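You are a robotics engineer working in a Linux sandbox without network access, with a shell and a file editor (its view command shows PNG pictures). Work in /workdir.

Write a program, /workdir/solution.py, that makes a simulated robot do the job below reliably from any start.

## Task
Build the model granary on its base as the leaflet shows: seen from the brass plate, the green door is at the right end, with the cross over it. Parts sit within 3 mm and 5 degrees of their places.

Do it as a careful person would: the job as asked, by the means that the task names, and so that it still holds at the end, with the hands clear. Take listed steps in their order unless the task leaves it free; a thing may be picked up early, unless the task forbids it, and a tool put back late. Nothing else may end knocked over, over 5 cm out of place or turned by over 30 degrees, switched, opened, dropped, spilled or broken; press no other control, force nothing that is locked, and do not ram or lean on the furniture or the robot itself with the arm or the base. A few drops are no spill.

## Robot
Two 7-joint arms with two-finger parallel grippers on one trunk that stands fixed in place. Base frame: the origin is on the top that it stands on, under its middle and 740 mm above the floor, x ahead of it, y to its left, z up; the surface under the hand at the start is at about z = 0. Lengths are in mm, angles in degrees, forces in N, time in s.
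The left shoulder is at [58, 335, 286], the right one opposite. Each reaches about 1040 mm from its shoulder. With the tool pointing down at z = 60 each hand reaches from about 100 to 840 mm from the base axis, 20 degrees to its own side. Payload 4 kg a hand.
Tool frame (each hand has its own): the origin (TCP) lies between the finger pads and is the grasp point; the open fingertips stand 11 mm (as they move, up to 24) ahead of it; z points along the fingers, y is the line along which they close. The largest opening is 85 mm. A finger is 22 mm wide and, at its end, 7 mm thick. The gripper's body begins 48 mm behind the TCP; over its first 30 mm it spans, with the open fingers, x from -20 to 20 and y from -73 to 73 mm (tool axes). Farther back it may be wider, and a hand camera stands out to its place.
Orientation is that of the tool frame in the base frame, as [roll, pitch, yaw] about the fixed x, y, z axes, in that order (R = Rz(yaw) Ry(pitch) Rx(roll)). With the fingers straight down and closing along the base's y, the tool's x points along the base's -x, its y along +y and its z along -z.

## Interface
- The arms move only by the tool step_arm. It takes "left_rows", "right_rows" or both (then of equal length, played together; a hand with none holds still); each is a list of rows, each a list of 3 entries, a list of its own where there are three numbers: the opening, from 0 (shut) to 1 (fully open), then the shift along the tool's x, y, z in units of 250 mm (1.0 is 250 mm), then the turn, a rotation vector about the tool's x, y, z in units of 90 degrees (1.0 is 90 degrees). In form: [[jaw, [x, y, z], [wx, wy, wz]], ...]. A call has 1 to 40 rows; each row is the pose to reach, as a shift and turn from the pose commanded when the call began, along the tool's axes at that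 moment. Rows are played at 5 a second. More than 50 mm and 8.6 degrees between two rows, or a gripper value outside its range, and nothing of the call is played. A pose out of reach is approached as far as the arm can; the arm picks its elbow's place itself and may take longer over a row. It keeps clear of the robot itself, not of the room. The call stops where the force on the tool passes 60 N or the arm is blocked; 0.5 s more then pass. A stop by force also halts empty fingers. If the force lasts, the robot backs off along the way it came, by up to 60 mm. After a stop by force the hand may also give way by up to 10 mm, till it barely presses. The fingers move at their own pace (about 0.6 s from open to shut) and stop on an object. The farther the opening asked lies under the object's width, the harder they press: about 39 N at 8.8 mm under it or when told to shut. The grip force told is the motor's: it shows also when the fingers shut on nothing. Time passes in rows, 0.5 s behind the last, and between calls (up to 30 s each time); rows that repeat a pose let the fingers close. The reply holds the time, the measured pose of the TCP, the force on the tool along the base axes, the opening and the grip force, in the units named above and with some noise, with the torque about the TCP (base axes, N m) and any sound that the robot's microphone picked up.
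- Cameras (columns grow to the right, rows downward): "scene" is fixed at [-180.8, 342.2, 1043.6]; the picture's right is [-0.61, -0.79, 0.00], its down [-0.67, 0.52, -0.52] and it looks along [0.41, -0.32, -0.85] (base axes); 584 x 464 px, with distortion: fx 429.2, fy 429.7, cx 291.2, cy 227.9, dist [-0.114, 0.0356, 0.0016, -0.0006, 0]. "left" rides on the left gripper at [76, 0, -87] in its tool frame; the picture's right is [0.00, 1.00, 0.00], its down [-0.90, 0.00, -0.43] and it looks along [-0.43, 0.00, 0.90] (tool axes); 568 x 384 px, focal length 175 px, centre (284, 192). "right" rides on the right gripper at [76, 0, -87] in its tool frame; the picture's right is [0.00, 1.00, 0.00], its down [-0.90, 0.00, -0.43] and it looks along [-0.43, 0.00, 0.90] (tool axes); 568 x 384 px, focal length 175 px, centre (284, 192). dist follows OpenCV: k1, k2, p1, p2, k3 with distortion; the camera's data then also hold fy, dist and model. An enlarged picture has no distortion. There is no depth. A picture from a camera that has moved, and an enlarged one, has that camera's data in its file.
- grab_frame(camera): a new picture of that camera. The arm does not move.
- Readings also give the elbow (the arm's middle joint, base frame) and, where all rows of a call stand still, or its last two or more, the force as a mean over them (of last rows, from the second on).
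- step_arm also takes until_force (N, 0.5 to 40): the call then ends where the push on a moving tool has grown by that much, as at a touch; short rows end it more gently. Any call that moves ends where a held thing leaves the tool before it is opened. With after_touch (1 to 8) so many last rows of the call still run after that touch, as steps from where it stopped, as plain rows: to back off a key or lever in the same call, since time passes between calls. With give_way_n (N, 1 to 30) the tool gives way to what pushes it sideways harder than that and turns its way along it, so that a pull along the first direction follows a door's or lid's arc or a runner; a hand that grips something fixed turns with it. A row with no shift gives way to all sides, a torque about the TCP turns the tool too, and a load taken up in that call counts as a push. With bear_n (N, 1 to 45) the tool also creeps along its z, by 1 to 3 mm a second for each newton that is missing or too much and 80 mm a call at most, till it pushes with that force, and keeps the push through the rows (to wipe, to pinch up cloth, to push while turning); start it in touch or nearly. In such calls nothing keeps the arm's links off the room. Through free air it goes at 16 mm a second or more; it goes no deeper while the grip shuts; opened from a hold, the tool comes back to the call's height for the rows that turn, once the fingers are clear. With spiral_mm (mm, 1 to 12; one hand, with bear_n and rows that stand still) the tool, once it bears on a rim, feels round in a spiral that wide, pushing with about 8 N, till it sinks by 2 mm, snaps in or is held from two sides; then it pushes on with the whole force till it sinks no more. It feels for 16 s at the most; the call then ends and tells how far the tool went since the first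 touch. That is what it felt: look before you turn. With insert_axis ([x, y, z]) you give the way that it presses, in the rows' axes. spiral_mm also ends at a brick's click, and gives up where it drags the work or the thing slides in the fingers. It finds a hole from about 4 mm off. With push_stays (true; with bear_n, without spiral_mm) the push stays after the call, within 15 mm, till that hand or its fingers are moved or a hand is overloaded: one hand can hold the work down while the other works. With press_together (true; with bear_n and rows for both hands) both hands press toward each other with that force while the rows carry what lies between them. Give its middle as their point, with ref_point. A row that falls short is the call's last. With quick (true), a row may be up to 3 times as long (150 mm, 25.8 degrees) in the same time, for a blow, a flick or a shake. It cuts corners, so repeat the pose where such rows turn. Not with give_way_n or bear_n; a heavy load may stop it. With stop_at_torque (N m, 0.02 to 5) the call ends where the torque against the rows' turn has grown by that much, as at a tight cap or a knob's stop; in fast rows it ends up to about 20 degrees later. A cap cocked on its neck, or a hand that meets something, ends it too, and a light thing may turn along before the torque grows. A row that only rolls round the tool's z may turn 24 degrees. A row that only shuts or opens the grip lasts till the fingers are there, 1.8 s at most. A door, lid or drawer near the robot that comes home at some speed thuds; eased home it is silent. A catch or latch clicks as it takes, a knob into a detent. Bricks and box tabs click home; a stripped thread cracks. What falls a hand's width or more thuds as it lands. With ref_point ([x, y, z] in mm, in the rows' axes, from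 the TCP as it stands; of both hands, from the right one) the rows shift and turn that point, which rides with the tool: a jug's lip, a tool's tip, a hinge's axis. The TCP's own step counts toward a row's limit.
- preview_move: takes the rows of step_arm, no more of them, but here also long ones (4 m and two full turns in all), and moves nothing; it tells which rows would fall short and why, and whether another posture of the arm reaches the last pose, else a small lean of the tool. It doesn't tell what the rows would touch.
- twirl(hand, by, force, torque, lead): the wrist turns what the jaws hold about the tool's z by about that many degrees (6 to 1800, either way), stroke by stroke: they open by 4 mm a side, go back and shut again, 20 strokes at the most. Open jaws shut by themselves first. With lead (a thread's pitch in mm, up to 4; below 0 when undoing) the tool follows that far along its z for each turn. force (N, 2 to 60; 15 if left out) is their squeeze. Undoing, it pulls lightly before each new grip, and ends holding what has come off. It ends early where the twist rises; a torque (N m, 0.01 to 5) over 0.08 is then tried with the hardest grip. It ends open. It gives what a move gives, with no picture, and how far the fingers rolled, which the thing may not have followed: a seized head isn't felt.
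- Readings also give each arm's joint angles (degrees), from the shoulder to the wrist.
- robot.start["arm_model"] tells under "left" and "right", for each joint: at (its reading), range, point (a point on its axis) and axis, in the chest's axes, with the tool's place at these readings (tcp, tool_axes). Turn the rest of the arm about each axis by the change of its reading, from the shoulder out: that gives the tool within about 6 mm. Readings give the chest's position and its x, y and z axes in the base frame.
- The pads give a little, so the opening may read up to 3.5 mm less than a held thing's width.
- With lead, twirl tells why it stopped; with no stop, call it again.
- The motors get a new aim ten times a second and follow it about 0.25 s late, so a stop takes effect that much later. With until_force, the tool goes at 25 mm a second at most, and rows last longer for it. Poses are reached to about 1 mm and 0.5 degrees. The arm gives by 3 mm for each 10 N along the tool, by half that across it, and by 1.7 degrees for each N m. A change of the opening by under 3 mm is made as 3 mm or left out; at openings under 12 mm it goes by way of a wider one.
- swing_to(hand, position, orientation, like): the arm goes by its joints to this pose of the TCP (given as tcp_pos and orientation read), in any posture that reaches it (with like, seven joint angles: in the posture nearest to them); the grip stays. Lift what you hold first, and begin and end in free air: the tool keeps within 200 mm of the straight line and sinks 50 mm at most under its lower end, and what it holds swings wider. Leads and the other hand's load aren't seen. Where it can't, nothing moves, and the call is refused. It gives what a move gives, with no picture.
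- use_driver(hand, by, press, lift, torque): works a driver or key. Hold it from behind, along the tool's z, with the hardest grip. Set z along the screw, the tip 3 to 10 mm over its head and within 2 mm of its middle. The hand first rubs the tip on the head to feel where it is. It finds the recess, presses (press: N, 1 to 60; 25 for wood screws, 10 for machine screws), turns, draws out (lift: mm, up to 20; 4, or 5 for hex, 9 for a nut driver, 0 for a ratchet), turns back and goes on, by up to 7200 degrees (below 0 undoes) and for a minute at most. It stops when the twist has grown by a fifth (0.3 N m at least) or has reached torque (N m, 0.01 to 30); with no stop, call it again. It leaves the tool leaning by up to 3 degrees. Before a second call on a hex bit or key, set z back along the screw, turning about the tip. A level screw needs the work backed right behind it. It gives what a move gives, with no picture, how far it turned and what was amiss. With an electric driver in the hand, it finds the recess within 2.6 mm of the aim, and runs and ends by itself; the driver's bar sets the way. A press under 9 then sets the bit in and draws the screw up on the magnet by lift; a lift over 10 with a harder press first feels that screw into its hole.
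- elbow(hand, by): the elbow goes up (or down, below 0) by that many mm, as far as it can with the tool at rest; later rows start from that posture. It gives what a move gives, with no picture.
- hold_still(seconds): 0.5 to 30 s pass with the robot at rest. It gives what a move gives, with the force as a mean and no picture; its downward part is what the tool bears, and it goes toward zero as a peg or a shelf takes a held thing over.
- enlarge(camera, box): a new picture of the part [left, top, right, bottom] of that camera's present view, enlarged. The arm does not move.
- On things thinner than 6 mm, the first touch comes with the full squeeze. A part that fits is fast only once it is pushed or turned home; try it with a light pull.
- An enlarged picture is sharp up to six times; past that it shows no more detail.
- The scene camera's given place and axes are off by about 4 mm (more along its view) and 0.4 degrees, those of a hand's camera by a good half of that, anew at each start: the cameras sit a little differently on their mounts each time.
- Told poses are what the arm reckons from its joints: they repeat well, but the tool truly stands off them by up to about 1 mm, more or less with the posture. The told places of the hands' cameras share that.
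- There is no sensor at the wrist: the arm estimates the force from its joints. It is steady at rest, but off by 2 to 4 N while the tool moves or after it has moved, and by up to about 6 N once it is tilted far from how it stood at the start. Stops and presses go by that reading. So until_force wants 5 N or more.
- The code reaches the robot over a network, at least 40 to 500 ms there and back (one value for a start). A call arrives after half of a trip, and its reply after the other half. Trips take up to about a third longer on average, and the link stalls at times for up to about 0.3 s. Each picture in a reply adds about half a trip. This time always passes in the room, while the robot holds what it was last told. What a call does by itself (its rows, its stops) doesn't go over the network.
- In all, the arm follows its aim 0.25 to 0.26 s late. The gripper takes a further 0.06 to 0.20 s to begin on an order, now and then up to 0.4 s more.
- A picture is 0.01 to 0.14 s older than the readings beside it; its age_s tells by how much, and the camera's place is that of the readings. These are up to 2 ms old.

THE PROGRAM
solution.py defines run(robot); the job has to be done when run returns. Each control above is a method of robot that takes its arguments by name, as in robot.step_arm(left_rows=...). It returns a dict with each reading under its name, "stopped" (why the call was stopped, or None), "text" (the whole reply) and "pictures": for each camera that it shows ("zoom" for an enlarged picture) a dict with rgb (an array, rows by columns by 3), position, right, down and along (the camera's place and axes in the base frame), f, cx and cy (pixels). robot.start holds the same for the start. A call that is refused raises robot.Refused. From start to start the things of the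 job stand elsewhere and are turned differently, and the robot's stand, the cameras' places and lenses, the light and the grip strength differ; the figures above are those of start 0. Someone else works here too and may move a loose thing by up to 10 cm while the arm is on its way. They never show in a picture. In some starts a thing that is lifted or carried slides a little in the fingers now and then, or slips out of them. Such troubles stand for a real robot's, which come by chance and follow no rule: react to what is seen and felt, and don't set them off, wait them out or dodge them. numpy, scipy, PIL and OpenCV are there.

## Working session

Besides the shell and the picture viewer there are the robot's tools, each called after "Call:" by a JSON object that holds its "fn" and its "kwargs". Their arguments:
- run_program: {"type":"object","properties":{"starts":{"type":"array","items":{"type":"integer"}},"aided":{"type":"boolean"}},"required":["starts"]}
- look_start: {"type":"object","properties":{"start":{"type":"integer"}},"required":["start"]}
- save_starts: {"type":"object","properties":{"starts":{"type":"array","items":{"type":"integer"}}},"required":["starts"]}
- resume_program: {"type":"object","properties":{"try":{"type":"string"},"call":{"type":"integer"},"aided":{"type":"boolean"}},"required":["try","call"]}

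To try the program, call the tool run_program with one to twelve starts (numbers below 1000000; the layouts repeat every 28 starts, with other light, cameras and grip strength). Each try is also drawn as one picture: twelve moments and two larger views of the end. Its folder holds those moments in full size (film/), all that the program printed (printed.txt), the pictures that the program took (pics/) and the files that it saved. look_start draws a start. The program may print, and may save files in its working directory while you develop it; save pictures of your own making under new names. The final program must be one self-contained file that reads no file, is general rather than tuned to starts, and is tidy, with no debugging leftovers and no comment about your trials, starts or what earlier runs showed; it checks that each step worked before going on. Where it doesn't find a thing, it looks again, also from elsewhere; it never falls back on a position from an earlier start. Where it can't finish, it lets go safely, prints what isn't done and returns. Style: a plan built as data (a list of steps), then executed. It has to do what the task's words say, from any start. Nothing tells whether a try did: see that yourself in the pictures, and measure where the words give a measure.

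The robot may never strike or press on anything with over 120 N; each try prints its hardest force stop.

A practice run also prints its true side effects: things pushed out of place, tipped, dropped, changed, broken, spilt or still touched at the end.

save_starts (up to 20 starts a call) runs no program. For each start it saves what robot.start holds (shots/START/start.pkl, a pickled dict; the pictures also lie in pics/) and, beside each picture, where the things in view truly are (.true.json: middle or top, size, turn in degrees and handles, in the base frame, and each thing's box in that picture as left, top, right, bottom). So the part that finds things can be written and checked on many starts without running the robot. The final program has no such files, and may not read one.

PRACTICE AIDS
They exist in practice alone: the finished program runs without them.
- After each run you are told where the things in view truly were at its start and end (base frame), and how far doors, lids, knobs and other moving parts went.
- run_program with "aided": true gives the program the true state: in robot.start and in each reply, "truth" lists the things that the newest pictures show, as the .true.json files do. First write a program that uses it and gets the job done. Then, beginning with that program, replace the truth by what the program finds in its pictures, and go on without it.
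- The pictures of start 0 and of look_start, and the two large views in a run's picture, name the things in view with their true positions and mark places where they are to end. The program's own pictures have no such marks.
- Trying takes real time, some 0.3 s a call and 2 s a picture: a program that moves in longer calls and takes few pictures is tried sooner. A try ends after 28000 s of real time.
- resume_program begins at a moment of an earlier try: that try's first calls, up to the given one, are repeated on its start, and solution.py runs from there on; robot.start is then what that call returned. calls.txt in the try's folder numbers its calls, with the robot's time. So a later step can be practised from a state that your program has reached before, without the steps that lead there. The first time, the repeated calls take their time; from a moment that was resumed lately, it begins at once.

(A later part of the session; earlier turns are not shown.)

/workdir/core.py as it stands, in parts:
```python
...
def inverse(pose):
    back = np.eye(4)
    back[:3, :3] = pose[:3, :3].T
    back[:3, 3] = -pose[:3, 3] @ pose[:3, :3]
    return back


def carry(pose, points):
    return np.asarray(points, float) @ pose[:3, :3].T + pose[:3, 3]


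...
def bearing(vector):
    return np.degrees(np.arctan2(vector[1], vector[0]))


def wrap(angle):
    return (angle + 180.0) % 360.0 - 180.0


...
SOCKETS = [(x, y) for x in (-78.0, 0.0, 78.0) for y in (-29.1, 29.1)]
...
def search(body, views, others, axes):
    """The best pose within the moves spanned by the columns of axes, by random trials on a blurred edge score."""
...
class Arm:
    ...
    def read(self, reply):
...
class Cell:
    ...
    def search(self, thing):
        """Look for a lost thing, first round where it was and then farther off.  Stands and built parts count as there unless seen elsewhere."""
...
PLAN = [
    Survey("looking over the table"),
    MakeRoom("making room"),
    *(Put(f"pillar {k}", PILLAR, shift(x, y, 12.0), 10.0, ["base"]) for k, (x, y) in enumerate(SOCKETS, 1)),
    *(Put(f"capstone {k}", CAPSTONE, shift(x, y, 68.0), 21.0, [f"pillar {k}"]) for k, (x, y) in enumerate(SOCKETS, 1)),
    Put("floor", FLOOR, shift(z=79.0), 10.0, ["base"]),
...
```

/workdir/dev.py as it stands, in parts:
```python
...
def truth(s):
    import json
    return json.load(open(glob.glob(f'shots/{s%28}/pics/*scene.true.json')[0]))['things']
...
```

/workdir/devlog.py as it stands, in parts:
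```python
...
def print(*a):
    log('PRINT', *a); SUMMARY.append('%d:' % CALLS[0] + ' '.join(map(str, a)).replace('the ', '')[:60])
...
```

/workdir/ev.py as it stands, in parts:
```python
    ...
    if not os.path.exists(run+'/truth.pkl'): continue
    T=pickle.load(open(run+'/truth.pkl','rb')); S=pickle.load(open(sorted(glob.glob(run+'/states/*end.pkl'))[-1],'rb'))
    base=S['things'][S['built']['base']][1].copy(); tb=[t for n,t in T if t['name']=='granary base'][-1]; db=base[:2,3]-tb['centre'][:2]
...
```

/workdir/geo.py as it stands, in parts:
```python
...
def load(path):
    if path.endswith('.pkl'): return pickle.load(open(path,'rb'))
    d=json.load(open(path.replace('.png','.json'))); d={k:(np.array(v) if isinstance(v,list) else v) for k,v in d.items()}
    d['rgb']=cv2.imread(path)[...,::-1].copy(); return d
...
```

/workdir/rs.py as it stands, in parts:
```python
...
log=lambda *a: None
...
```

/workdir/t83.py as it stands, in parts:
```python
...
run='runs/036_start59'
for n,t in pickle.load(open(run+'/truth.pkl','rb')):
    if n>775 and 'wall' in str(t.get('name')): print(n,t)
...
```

View /workdir/v/fin0.png

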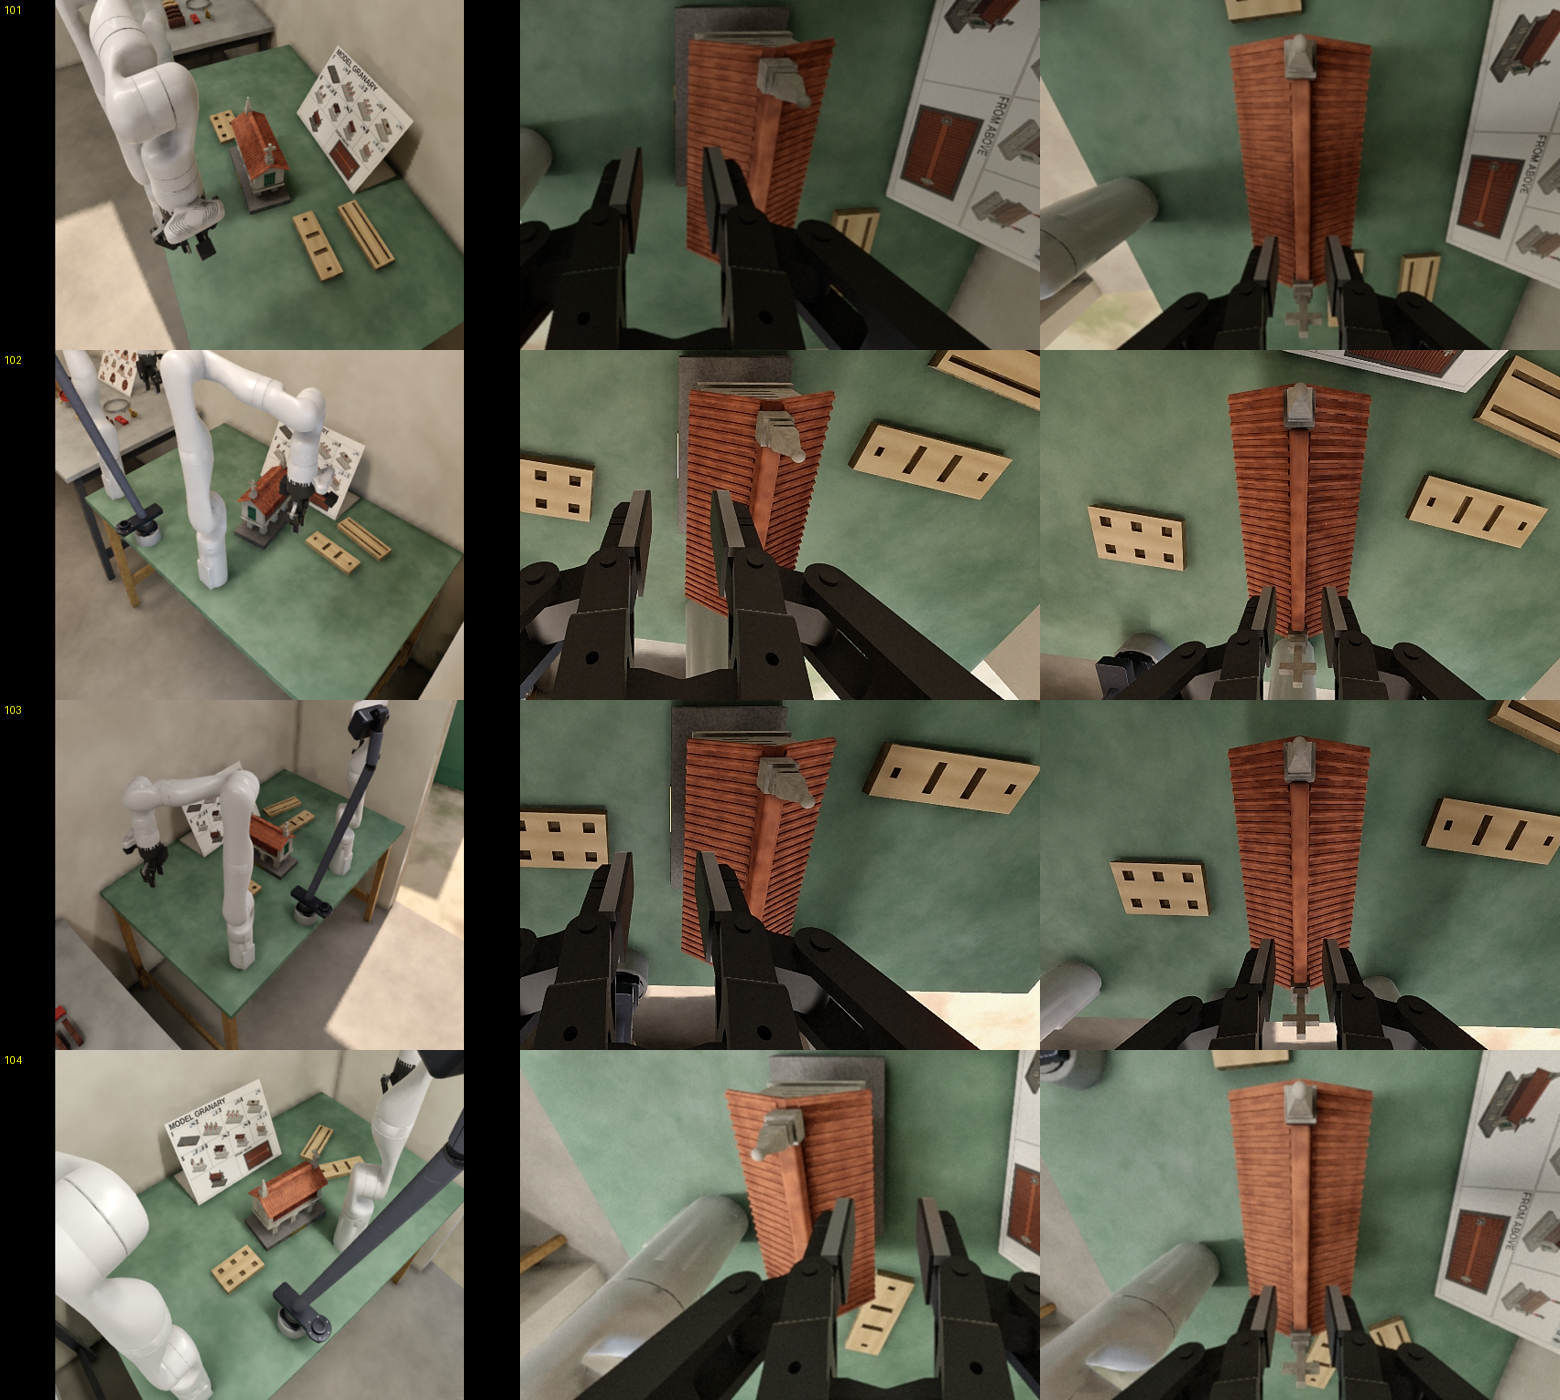

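View /workdir/v/fin1.png

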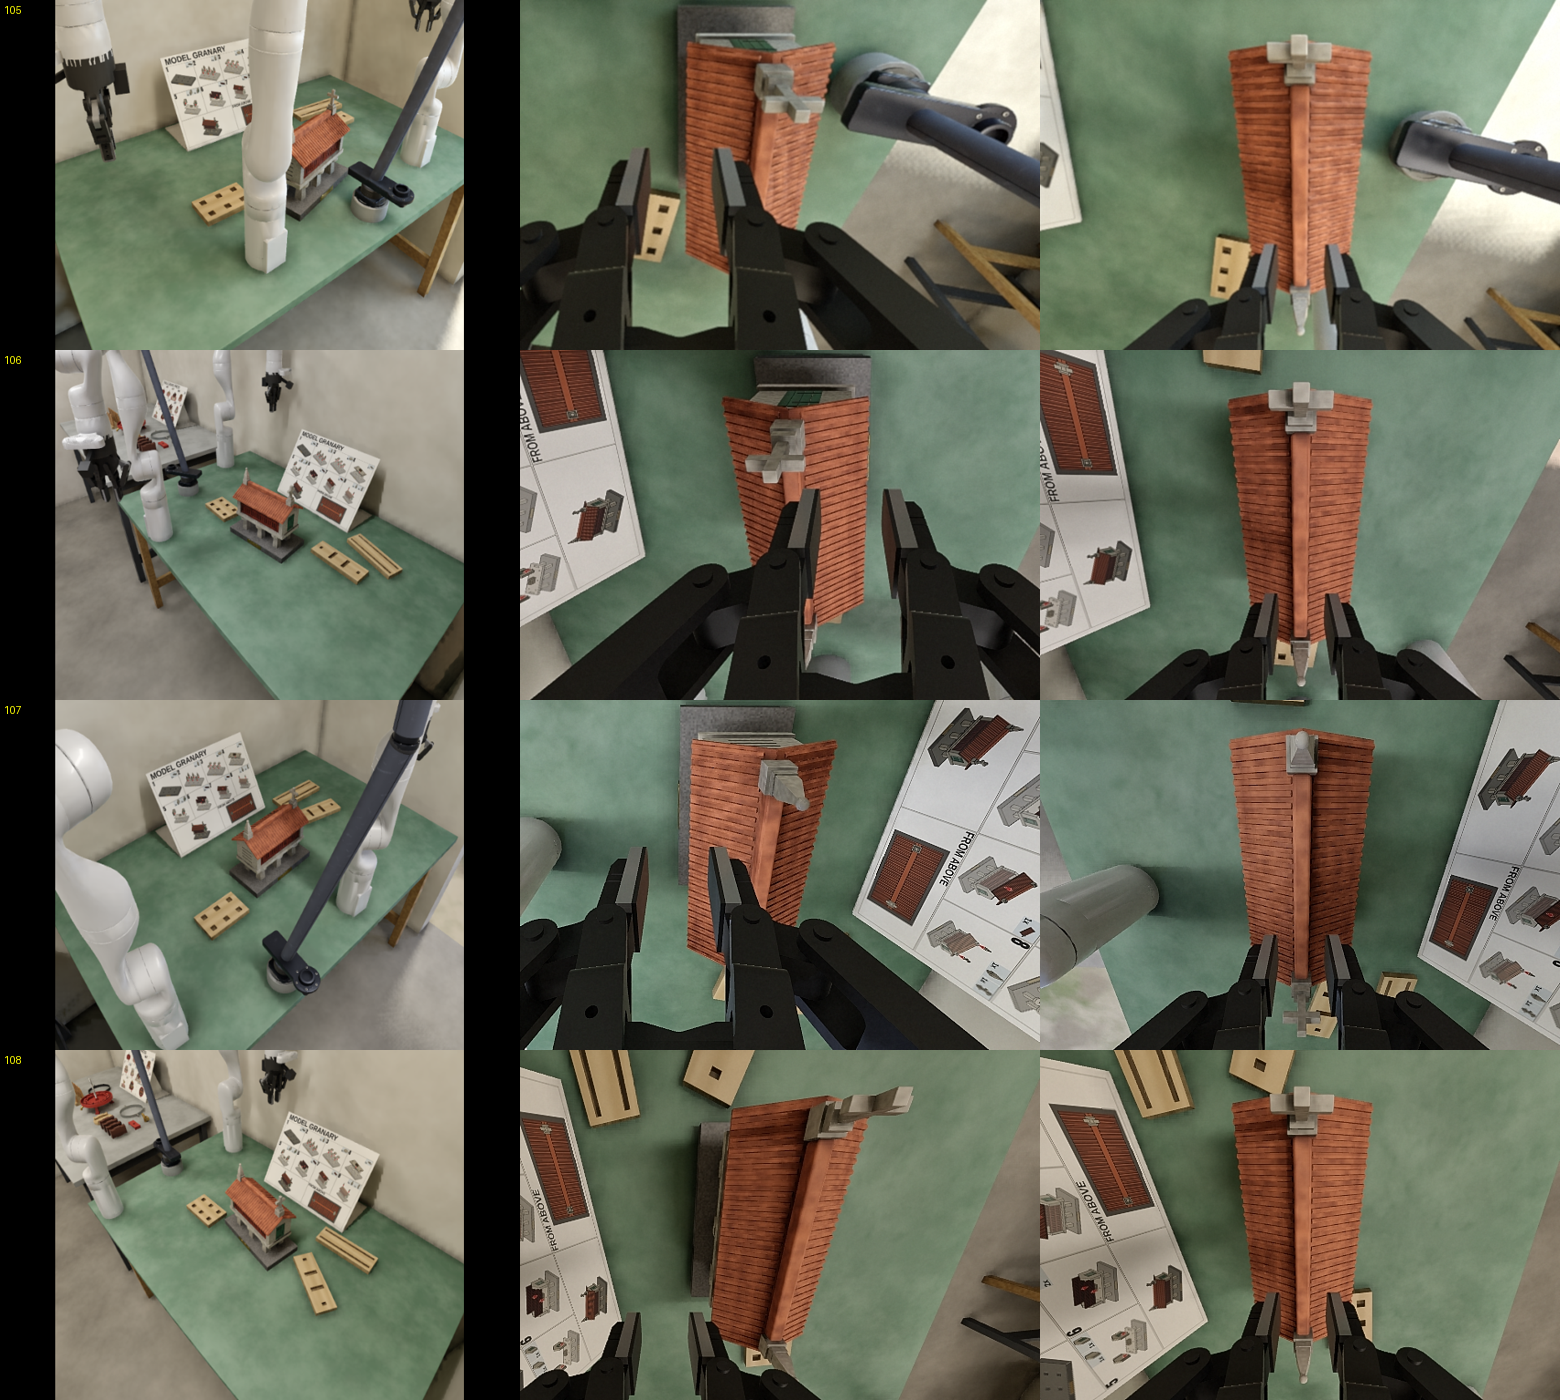

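View /workdir/v/fin2.png

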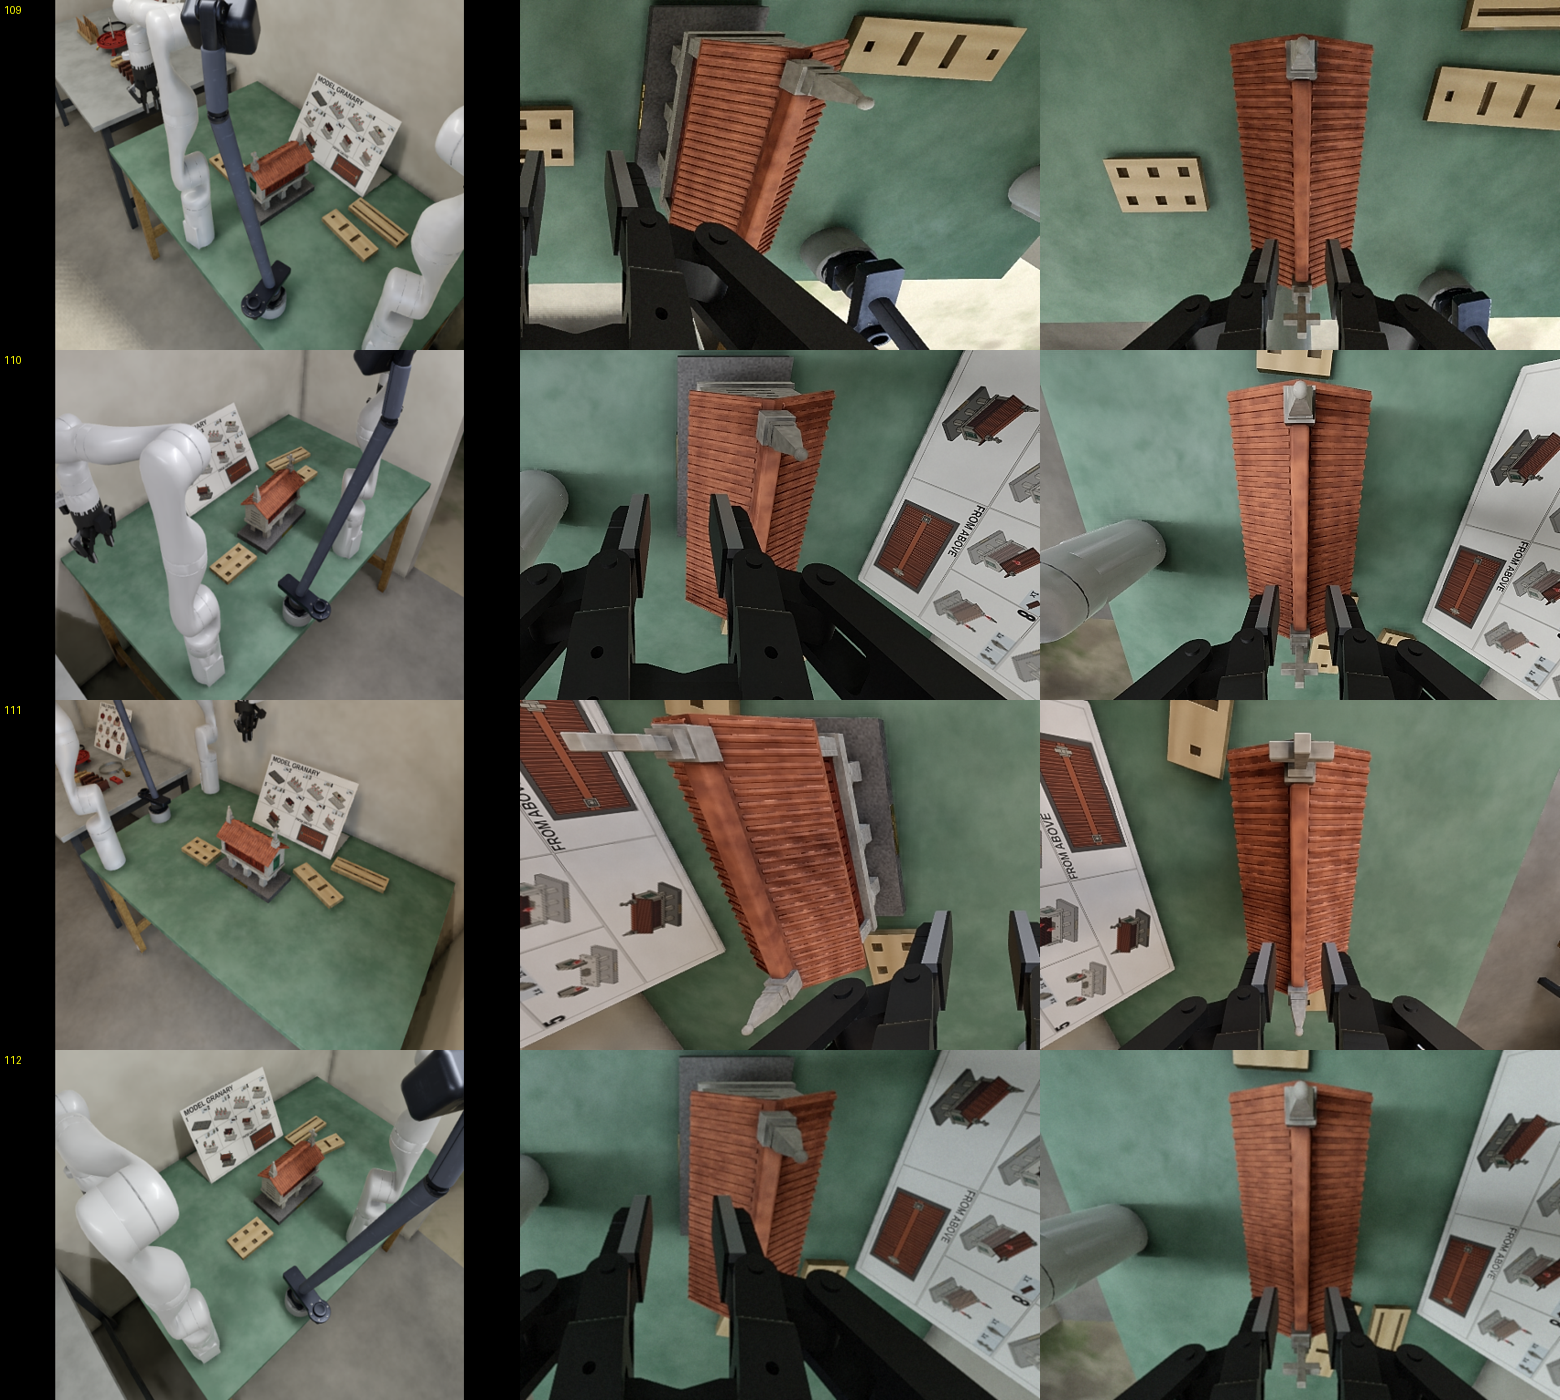

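```bash
cd /workdir && python3 - <<'EOF'
import glob, json, collections
S=collections.defaultdict(set)
for f in glob.glob('shots/*/pics/*.true.json')+glob.glob('shots/*/*.true.json'):
    d=json.load(open(f))
    L=d if isinstance(d,list) else d.get('things',d)
    for t in L:
        if isinstance(t,dict) and 'size' in t: S[t['name']].add(tuple(t['size']))
print(f, json.dumps(L[0]) if L else d)
for k,v in S.items(): print(k, list(v)[:4])
EOF
```

```text
shots/1/pics/000_left.true.json {"name": "granary base", "centre": [215.0, -184.0, 11.0], "size": [270.0, 141.0, 22.0], "yaw": -90.0, "tilt": 0, "foot_top_z": [0.0, 22.0], "box": [0, 0, 161, 72]}
granary base [(270.0, 141.0, 22.0)]
granary pillar [(22.0, 22.0, 77.0)]
pillar capstone [(42.0, 40.0, 11.0)]
granary floor [(232.0, 100.0, 37.0)]
door gable [(16.0, 94.0, 104.0)]
plain gable [(16.0, 94.0, 104.0)]
roof cross [(16.0, 34.0, 60.0)]
```

```bash
cd /workdir && export OMP_NUM_THREADS=1 && cat > t97.py <<'EOF'
from rs import *
MID={'pillar':38.5,'capstone':5.5,'floor':18.3,'door gable':42,'plain gable':42,'wall':32.5,'roof':28.7,'cross':30,'pinnacle':27}
import collections
E=collections.defaultdict(list); B=[]; M=collections.defaultdict(list)
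for run in sorted(glob.glob('/workdir/runs/0*')):
    if not os.path.exists(run+'/truth.pkl') or not glob.glob(run+'/states/*end.pkl') or int(run.split('/')[-1][:3])<33: continue
    T=pickle.load(open(run+'/truth.pkl','rb')); S=pickle.load(open(sorted(glob.glob(run+'/states/*end.pkl'))[-1],'rb'))
    if len(S['built'])<21: continue
    tbs=[t for n,t in T if t['name']=='granary base']
    if not tbs: continue
    base=S['things'][S['built']['base']][1].copy(); tb=tbs[-1]; base[2,3]=0
    B.append([*carry(inverse(base),tb['centre'])[:2], wrap(tb['turn']-bearing(base[:,0])) if 'turn' in tb else 0])
    for st in PLAN:
        if st.name in S['built']:
            kind,pose=S['things'][S['built'][st.name]][:2]; mine=carry(pose,[0,0,MID[kind]])
            c=[t for n,t in T if kind.split()[-1] in t['name'].split()[-1] and np.linalg.norm(np.subtract(t['centre'],mine))<14]
            if c:
                E[kind].append(carry(inverse(base),c[-1]['centre'])-carry(st.place,[0,0,MID[kind]])-[*B[-1][:2],0]); M[kind].append(carry(inverse(base),mine)-carry(st.place,[0,0,MID[kind]]))
B=np.array(B); print(len(B),'true base middle in my base frame',B.mean(0),B.std(0)); print(tb)
for k,e in E.items(): print(k,len(e),'true rel. true middle',np.mean(e,0),np.std(e,0),' mine',np.mean(M[k],0),np.std(M[k],0))
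EOF
python3 t97.py
```

```text
40 true base middle in my base frame [-0.01 -0.95  0.  ] [0.89 1.13 0.  ]
{'name': 'granary base', 'centre': [366.0, -205.0, 11.0], 'size': [270.0, 141.0, 22.0], 'yaw': -80.0, 'tilt': 0, 'foot_top_z': [0.0, 22.0]}
pillar 240 true rel. true middle [ 0.    0.64 -0.5 ] [0.56 0.51 0.  ]  mine [ 0.04  0.05 -0.  ] [0.59 0.55 0.  ]
capstone 240 true rel. true middle [ 0.07  0.56 -0.5 ] [0.74 0.75 0.06]  mine [ 0.05  0.09 -0.  ] [0.74 0.79 0.  ]
floor 40 true rel. true middle [-0.    0.71 -0.3 ] [0.72 0.66 0.  ]  mine [ 0.05 -0.1  -0.  ] [0.53 0.46 0.  ]
door gable 40 true rel. true middle [ 0.22  0.91 -0.  ] [0.74 0.78 0.  ]  mine [-0.5   0.03 -0.  ] [1.86 0.99 0.  ]
plain gable 40 true rel. true middle [-0.18  0.98 -0.  ] [0.81 0.82 0.  ]  mine [ 0.31  0.11 -0.  ] [1.14 0.95 0.  ]
cross 11 true rel. true middle [0.05 1.49 0.09] [0.83 1.34 0.29]  mine [ 0.39  1.17 -0.  ] [1.17 3.26 0.  ]
pinnacle 1 true rel. true middle [0.05 1.05 0.  ] [0. 0. 0.]  mine [ 0.94 -0.18  0.  ] [0. 0. 0.]
```

```bash
cd /workdir && export OMP_NUM_THREADS=1 && cat >> t97.py <<'EOF'
for run in sorted(glob.glob('/workdir/runs/0*')):
    if not os.path.exists(run+'/truth.pkl') or not glob.glob(run+'/states/*end.pkl') or int(run.split('/')[-1][:3])<33: continue
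    S=pickle.load(open(sorted(glob.glob(run+'/states/*end.pkl'))[-1],'rb'))
    if len(S['built'])<21: continue
    base=S['things'][S['built']['base']][1].copy()
    for st in PLAN:
        if st.name in S['built']:
            kind,pose=S['things'][S['built'][st.name]][:2]; e=(inverse(base)@pose-st.place)[:3,3]
            if np.linalg.norm(e)>2.4: print(run[-12:],st.name,e)
T=pickle.load(open('runs/048_start89/truth.pkl','rb'))
print([(n,t['centre']) for n,t in T if 'cross' in t['name']][-6:])
EOF
python3 t97.py | tail -n +10; grep -n "STEP\|PRINT\|placed\|found\|cross" runs/048_start89/log.txt | tail -40 | cut -c1-200; tail -22 runs/048_start89/log.txt | cut -c1-200
```

```text
/035_start45 pinnacle [ 2.13 -2.07  0.  ]
/035_start55 front wall [ 3.58 -0.   -0.  ]
/036_start58 cross [0.18 2.5  0.  ]
/036_start62 cross [ 1.87  5.78 -0.  ]
/036_start62 pinnacle [ 0.4   4.68 -0.  ]
/036_start75 cross [-2.25 -4.26  0.  ]
/036_start75 pinnacle [-2.3  -1.72  0.  ]
/036_start81 door gable [-5.93  0.73 -0.  ]
/041_start63 door gable [-6.48 -1.47 -0.  ]
/041_start63 plain gable [ 4.57 -0.07 -0.  ]
/041_start63 front wall [-2.56  0.95 -0.  ]
/041_start67 front wall [ 3.76 -0.1  -0.  ]
/041_start67 back wall [ 3.9  -0.06 -0.  ]
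/041_start73 front wall [-2.25  1.8  -0.  ]
/041_start74 cross [ 1.39  2.54 -0.  ]
/047_start84 door gable [2.52 0.41 0.  ]
/047_start84 front wall [-3.23  1.6   0.  ]
/047_start84 back wall [-2.63  1.39  0.  ]
/047_start84 cross [ 0.96 -3.64  0.  ]
/047_start86 plain gable [ 4.61  0.72 -0.  ]
/047_start86 front wall [ 3.78  1.65 -0.  ]
/047_start90 pinnacle [-1.9  -2.12  0.  ]
/047_start91 door gable [-4.77 -0.6  -0.  ]
/047_start91 cross [-3.   -0.41 -0.  ]
/048_start87 cross [-0.03  5.32 -0.  ]
/048_start87 pinnacle [-0.27  5.28 -0.  ]
/048_start88 capstone 4 [ 2.75 -0.03 -0.  ]
/048_start88 capstone 5 [ 2.62  0.55 -0.  ]
/048_start89 door gable [-5.17 -1.72 -0.  ]
/048_start89 cross [ 0.36 10.1   0.  ]
/048_start89 pinnacle [-0.01 11.31  0.  ]
/048_start93 back wall [-2.35 -0.63 -0.  ]
/048_start94 door gable [ 0.7  -2.57  0.  ]
[(1200, [240.0, -295.0, 227.0]), (1201, [240.0, -295.0, 227.0]), (1202, [240.0, -295.0, 227.0]), (1203, [240.0, -295.0, 227.0]), (1204, [240.0, -295.0, 227.0]), (1205, [240.0, -295.0, 227.0])]
777:[982 1467s]  found roof [447.4   78.07   0.  ] up [-0. -0.  1.] lost []
778:[982 1467s] STEP roof
797:[999 1502s] STEP roof
823:[1019 1533s]  placed roof off [-0.97 -0.6   0.    0.    0.    0.36] in base [ -1.62  -1.09 150.  ]
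824:[1019 1533s] STEP cross
825:[1019 1533s]  pick cross [ 541.75 -242.61    0.  ] right cost 0.0 tilt 0 width 7.9 rise 0 exit [0. 0. 1.]
826:[1026 1542s]    fit#546 measure cross moved [-0.19  0.25  0.05  0.    0.    0.46] su 0.67 n 263
830:[1033 1552s]    fit#547 slid_down cross moved [ 0.01  0.37 -1.15 -0.13  0.01  0.15] su 0.51 n 116
831:[1033 1552s]    fit#548 slid_down cross moved [-0.7   0.39  7.43 -0.08 -0.03  0.13] su 0.43 n 116
832:[1033 1552s]    fit#549 slid_down cross moved [-0.06  0.21  0.53 -0.19 -0.    0.02] su 0.06 n 98
833:[1033 1552s]    fit#550 swung_by cross moved [-0.84  0.01 -0.33 -0.17  1.09  0.21] su 0.53 n 112
834:[1033 1552s]    fit#551 swung_by cross moved [-0.84  0.01 -0.33 -0.17  1.09  0.21] su 0.53 n 112
835:[1033 1552s]    fit#552 swung_by cross moved [-2.18  0.17 -2.66  0.02  4.42  0.37] su 0.41 n 127
836:[1033 1552s]    fit#553 swung_by cross moved [ 3.8   0.08 -0.47 -0.17 -2.36 -0.01] su 0.31 n 102
837:[1033 1552s]    fit#554 swung_by cross moved [-3.61  0.1  -2.24 -0.05  4.61  0.17] su 0.26 n 139
838:[1033 1552s]    fit#555 swung_by cross moved [ 0.32 -0.12  0.04  0.04  1.96  0.17] su 0.37 n 80
839:[1033 1552s] STEP cross
843:[1042 1564s]    fit#557 slid_down cross moved [ 0.01 -0.03  0.16 -0.02  0.06  0.03] su 0.66 n 109
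844:[1042 1564s]    fit#558 slid_down cross moved [ 0.25 -0.59  9.45  0.01  0.06  0.02] su 0.70 n 117
845:[1042 1564s]    fit#559 slid_down cross moved [ 0.36 -0.61  6.6   0.    0.15  0.01] su 0.28 n 115
846:[1042 1564s]    fit#560 swung_by cross moved [-0.   -0.34  0.13 -0.4  -0.03  0.08] su 0.70 n 104
847:[1042 1564s]    fit#561 swung_by cross moved [-0.   -0.3   0.17 -0.4  -0.05  0.04] su 0.69 n 113
848:[1042 1564s]    fit#562 swung_by cross moved [ 0.67 -2.96 -1.72 -5.29 -1.39  0.21] su 0.57 n 116
849:[1042 1564s]    fit#563 swung_by cross moved [-0.31  0.87 -1.61  1.07  0.37  0.12] su 0.52 n 95
850:[1042 1564s]    fit#564 swung_by cross moved [-1.72  6.35  3.24  4.46  1.27 -0.33] su 0.44 n 158
851:[1042 1564s]    fit#565 swung_by cross moved [-0.4   1.43 -2.16  1.51  0.55  0.04] su 0.43 n 83
854:[1050 1577s]    fit#566 measure cross moved [-0.    0.19  0.05  0.17 -0.42  0.42] su 0.51 n 251
855:[1050 1577s]    fit#567 measure cross moved [-0.12  0.04 -0.31 -0.04 -0.28  0.37] su 0.51 n 251
856:[1050 1577s]  placed cross off [-0.13 -0.01  0.    0.    0.    0.34] in base [103.03  -0.46 197.  ]
857:[1050 1577s] STEP pinnacle
864:[1073 1631s]  found pinnacle [ 453.87 -588.1    10.31] up [-0.43 -0.89 -0.12] lost []
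866:[1073 1631s] STEP pinnacle
881:[1094 1690s] STEP pinnacle
886:[1101 1721s] PRINT pinnacle: the pinnacle slipped out of the fingers
888:[1118 1745s]  found pinnacle [ 390.97 -509.15   10.31] up [-0.93 -0.36 -0.12] lost []
889:[1118 1745s] STEP pinnacle
904:[1136 1771s] STEP pinnacle
919:[1156 1804s]  placed pinnacle off [ 0.56 -0.5   0.    0.    0.    0.09] in base [-104.94   -0.16  197.  ]
920:[1156 1804s] STEP centring the roof
937:[1201 1873s] PRINT The granary is built.
[1156 1804s]    fit#599 measure pinnacle moved [ 0.56 -0.5  -0.15  0.35  0.19  0.09] su 0.75 n 202
[1156 1804s]  placed pinnacle off [ 0.56 -0.5   0.    0.    0.    0.09] in base [-104.94   -0.16  197.  ]
[1156 1804s] STEP centring the roof
[1165 1818s]    fit#600 measure base moved [ 0.65 -1.42 -0.02  0.    0.    0.1 ] su 0.54 n 83
[1165 1818s]    fit#601 measure roof moved [ 0.22  1.39 -0.28  0.    0.    0.3 ] su 0.73 n 337
[1167 1822s]    home_in err [-0.17 -0.03 -0.02  0.26  0.19  0.09]
[1168 1824s]    descend short 0.0 err [-0.87 -0.03  0.32  0.26  0.19 -0.01] F [-0.2  2.8  0.9]
[1169 1825s]    jaw 3.8 -> 13.9 27N F [ 0.1 -1.1  2.1]
[1179 1838s]    fit#602 measure base moved [ 0.12 -0.24 -0.03  0.    0.   -0.01] su 0.50 n 84
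[1179 1838s]    fit#603 measure roof moved [ 0.22  2.88 -0.02  0.    0.    0.2 ] su 0.70 n 353
[1183 1844s]    home_in err [-0.16 -0.3   0.18 -0.1  -0.03  0.22]
[1184 1846s]    descend short 0.0 err [ 0.24  0.    0.32 -0.13  0.06  0.12] F [-1.2  0.6  0.5]
[1185 1847s]    jaw 3.8 -> 13.9 28N F [-0.3 -0.4  0.8]
[1195 1860s]    fit#604 measure base moved [ 3.02 -3.37 -0.09  0.    0.    0.12] su 0.55 n 85
[1195 1860s]    fit#605 measure roof moved [-3.06  5.09 -0.53  0.    0.    0.02] su 0.69 n 359
[1196 1863s]    home_in err [ 0.59 -0.33 -0.52 -0.29 -0.09  0.27]
[1197 1865s]    descend short 0.0 err [ 0.19 -0.03  0.12 -0.29 -0.09  0.17] F [-1.8  1.8  0.1]
[1198 1866s]    jaw 3.8 -> 13.9 28N F [-1.   1.4  0.1]
[1201 1873s]  centred [array([-0.,  0.,  0.,  0.,  0.,  0.])]
[1201 1873s] PRINT The granary is built.
[1203 1876s]    untwist right [ 13.  -5.  41. 102.   3.  82.  -1.]
[1204 1880s]         -> [-25.  -3.   6. 102.   0.  82.   2.]
```

```bash
cd /workdir && export OMP_NUM_THREADS=1 && cat > t98.py <<'EOF'
from rs import *
import re
pat=sys.argv[2] if len(sys.argv)>2 else '0*'
for run in sorted(glob.glob('/workdir/runs/'+pat)):
    if not os.path.exists(run+'/truth.pkl') or int(run.split('/')[-1][:3])<35: continue
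    L=open(run+'/log.txt').read().split('\n'); T=pickle.load(open(run+'/truth.pkl','rb'))
    k=[i for i,l in enumerate(L) if 'STEP centring the '+sys.argv[1] in l]
    if not k: continue
    k=k[-1]; e=next((i for i in range(k+1,len(L)) if 'centred' in L[i]),None)
    if e is None: continue
    n0,n1=(int(re.match(r'\[(\d+)',L[i]).group(1)) for i in (k,e))
    shifts=sum('jaw' in l for l in L[k:e])
    def state(n):
        last={}
        for m,t in T:
            if m<=n: last[t['name']]=t
        b=last['granary base']; out=[]
        P=np.array([complex(*t['centre'][:2]) for m,t in T if m<=n and t['name']=='granary pillar' and t['centre'][2]==50][-60:]); P=np.unique(P)
        c=complex(*b['centre'][:2]); r=np.exp(1j*np.radians(b['yaw'])); c+=0.6j*r
        S=np.array([complex(x,y) for x,y in SOCKETS]); Q=np.array([S[np.abs(c+S*r-p).argmin()] for p in P]); ok=np.abs(c+Q*r-P)<3
        if ok.sum()>=4:
            P,Q=P[ok],Q[ok]; r2=np.vdot(Q-Q.mean(),P-P.mean()); r=r+2*r2/abs(r2); r/=abs(r); c=(c+2*(P-Q*r).mean())/3
        for name,p in (('granary floor',0),('door gable',104),('plain gable',-104),('roof cross',104),('roof pinnacle',-104)):
            if name in last and last[name]['centre'][2]>90:
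                z=(complex(*last[name]['centre'][:2])-c)/r-p
                if abs(z)<15: out.append('%s%4.1f,%4.1f'%(name.split()[name[0] in 'gr'][:2],z.real,z.imag))
        return b['centre'][:2],' '.join(out)
    bm=[re.search(r'moved \[(.*)\] su (\S+) n (\d+)',l).groups() for l in L[k:e] if 'measure base' in l]
    bm=' '.join('(%.1f %.1f %.1f|%s %s)'%(*np.array(m.split(),float)[[0,1,5]],s[1:],n) for m,s,n in bm)
    a,b=state(n0+6),state(n1+50)
    print(run[-11:].replace('start',''),shifts,bm)
    if shifts: print('      ',a[1],' => ',b[1], '' if a[0]==b[0] else ('BASE',a[0],b[0]))
EOF
python3 t98.py roof
```

```text
035_44 0 (0.1 -0.3 -0.0|.63 86)
035_45 2 (-1.6 -0.7 0.0|.61 87) (0.1 -0.2 0.0|.62 86) (0.4 0.1 0.0|.64 86)
       fl 0.1, 1.5 do-0.3, 1.3 pl-0.5, 1.7  =>  fl-0.0, 0.5 do-0.5, 0.4 pl-0.6, 0.7 
035_46 1 (-0.2 -0.8 0.1|.65 85) (0.4 0.1 0.1|.72 85)
       fl-0.8, 0.2 do-0.9, 0.3 pl-0.8, 0.1 cr-1.9, 0.5  =>  fl-0.8, 0.2 do-0.9, 0.3 pl-0.6, 1.1 cr-0.9, 0.3 
035_48 0 (0.6 -0.3 -0.0|.81 70)
035_49 0 (0.1 -0.9 0.1|.60 72)
035_51 0 (-0.2 -0.2 0.0|.65 86)
035_53 0 (1.4 -0.1 0.1|.71 95)
035_55 0 (0.1 -0.5 0.0|.80 119)
036_56 0 (0.2 -0.3 0.1|.68 86)
036_57 1 (0.4 -1.3 -0.1|.79 67) (-0.7 -0.2 0.1|.73 91)
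       fl-0.0,-0.6 do 0.0, 0.4 pl 1.0,-1.6  =>  fl-0.0,-0.6 do 0.0, 0.4 pl 1.0,-1.6 
036_58 0 (0.0 -0.4 0.0|.70 69)
036_60 0 (0.4 -0.7 0.0|.54 85)
036_61 0 (0.5 -1.4 0.2|.63 84)
036_62 3 (-1.1 -1.4 0.1|.71 77) (-0.5 -0.4 0.0|.67 77) (-0.1 0.3 -0.0|.63 75)
       fl 0.2,-0.5 do 0.1,-0.4 pl-0.9,-1.2  =>  fl 0.2,-0.6 do 0.4, 0.3 pl-0.5,-0.2 
036_75 3 (-0.1 0.9 -0.1|.74 67) (0.9 0.6 0.1|.80 67) (-0.7 -0.3 -0.1|.84 67)
       fl 0.6, 0.9 do-0.1, 0.3 pl 0.3, 0.5 cr 0.9, 0.2  =>  fl 0.6,-0.1 do-0.2,-0.7 pl 0.3,-0.5 cr-0.2,-0.7 
036_81 1 (0.2 0.4 0.0|.61 111) (0.2 -0.3 0.1|.59 111)
       fl-1.0, 0.1 do-1.2,-0.7 pl-0.8, 0.9  =>  fl-1.0, 0.1 do-1.2,-0.7 pl-0.8, 0.9 
036_82 0 (0.2 0.1 -0.1|.72 86)
039_78 0 (0.0 0.1 -0.1|.71 70)
041_63 0 (0.7 -0.2 0.0|.60 69)
041_64 0 (0.3 0.2 0.1|.69 68)
041_65 0 (-0.2 -0.7 0.0|.72 68)
041_66 0 (-0.1 -0.0 -0.2|.72 86)
041_67 0 (0.5 0.2 0.0|.76 85)
041_69 0 (-0.2 0.1 0.0|.63 84)
041_70 0 (0.2 0.6 -0.0|.69 112)
041_71 0 (0.4 -0.1 0.1|.78 68)
041_73 0 (-0.1 0.2 -0.1|.65 86)
041_74 2 (0.7 -0.8 0.1|.62 85) (-0.4 -0.1 0.2|.66 85) (-0.1 0.0 -0.1|.65 85)
       fl 0.1,-0.7 do-0.9,-0.2 pl-0.6, 0.2 cr-0.9,-0.2  =>  fl 0.3, 0.3 do-0.9,-0.2 pl-0.6, 0.2 cr 0.1,-0.4 
045_68 0 (-0.2 1.0 -0.1|.79 70)
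047_84 1 (-0.5 -0.3 -0.0|.62 85) (0.1 0.0 -0.0|.65 85)
       fl 0.2, 0.2 do 0.9,-0.3 pl 0.6, 1.6  =>  fl 0.2, 0.2 do 0.9,-0.3 pl 0.6, 1.6 
047_86 0 (-0.4 -0.2 -0.0|.67 69)
047_90 0 (0.5 0.1 0.0|.50 77)
047_91 1 (-0.1 -0.4 -0.0|.75 69) (-0.1 -0.1 0.0|.72 122)
       fl-0.2, 0.3 do-0.1,-0.5 pl-0.4, 1.1  =>  fl-0.2, 0.3 do 0.9,-0.3 pl-0.4, 1.1 
048_85 0 (-0.6 -0.2 -0.0|.77 68)
048_87 3 (0.7 1.0 -0.0|.69 85) (-0.2 -0.1 -0.1|.67 86) (-0.0 -0.1 -0.0|.64 86)
       fl 0.6,-1.0 do 0.6,-2.2 pl 0.8,-0.6  =>  fl 0.6,-1.0 do 0.3,-1.3 pl 0.5, 0.3 
048_88 1 (0.3 -0.6 -0.0|.58 86) (0.0 -0.1 -0.0|.63 85)
       fl-0.0, 0.3 do 0.3, 2.4 pl-1.0, 0.4 cr-0.7, 2.6 pi-1.0, 0.4  =>  fl-0.0, 0.3 do 0.1, 1.4 pl 0.0, 0.3 cr-0.9, 1.6 pi 0.0, 0.3 
048_89 3 (0.7 -1.4 0.1|.54 83) (0.1 -0.2 -0.0|.50 84) (3.0 -3.4 0.1|.55 85)
       fl-1.0,-0.3 do-0.3,-0.9 pl-1.1,-1.0 cr-1.6,-1.6  =>  fl-1.0,-0.3 do-0.7, 1.3 pl-0.8,-0.0 cr-1.0, 0.3 
048_92 0 (0.7 -0.9 0.0|.71 68)
048_93 2 (0.2 -0.1 -0.1|.75 67) (-0.1 -0.2 -0.0|.76 69) (-0.1 0.3 0.0|.76 69)
       fl-0.7,-0.5 do 0.3,-0.5 pl-0.7,-1.6  =>  fl-0.7,-0.5 do 0.4, 0.5 pl-0.7,-0.6 
048_94 0 (1.2 0.8 0.1|.69 85)
```

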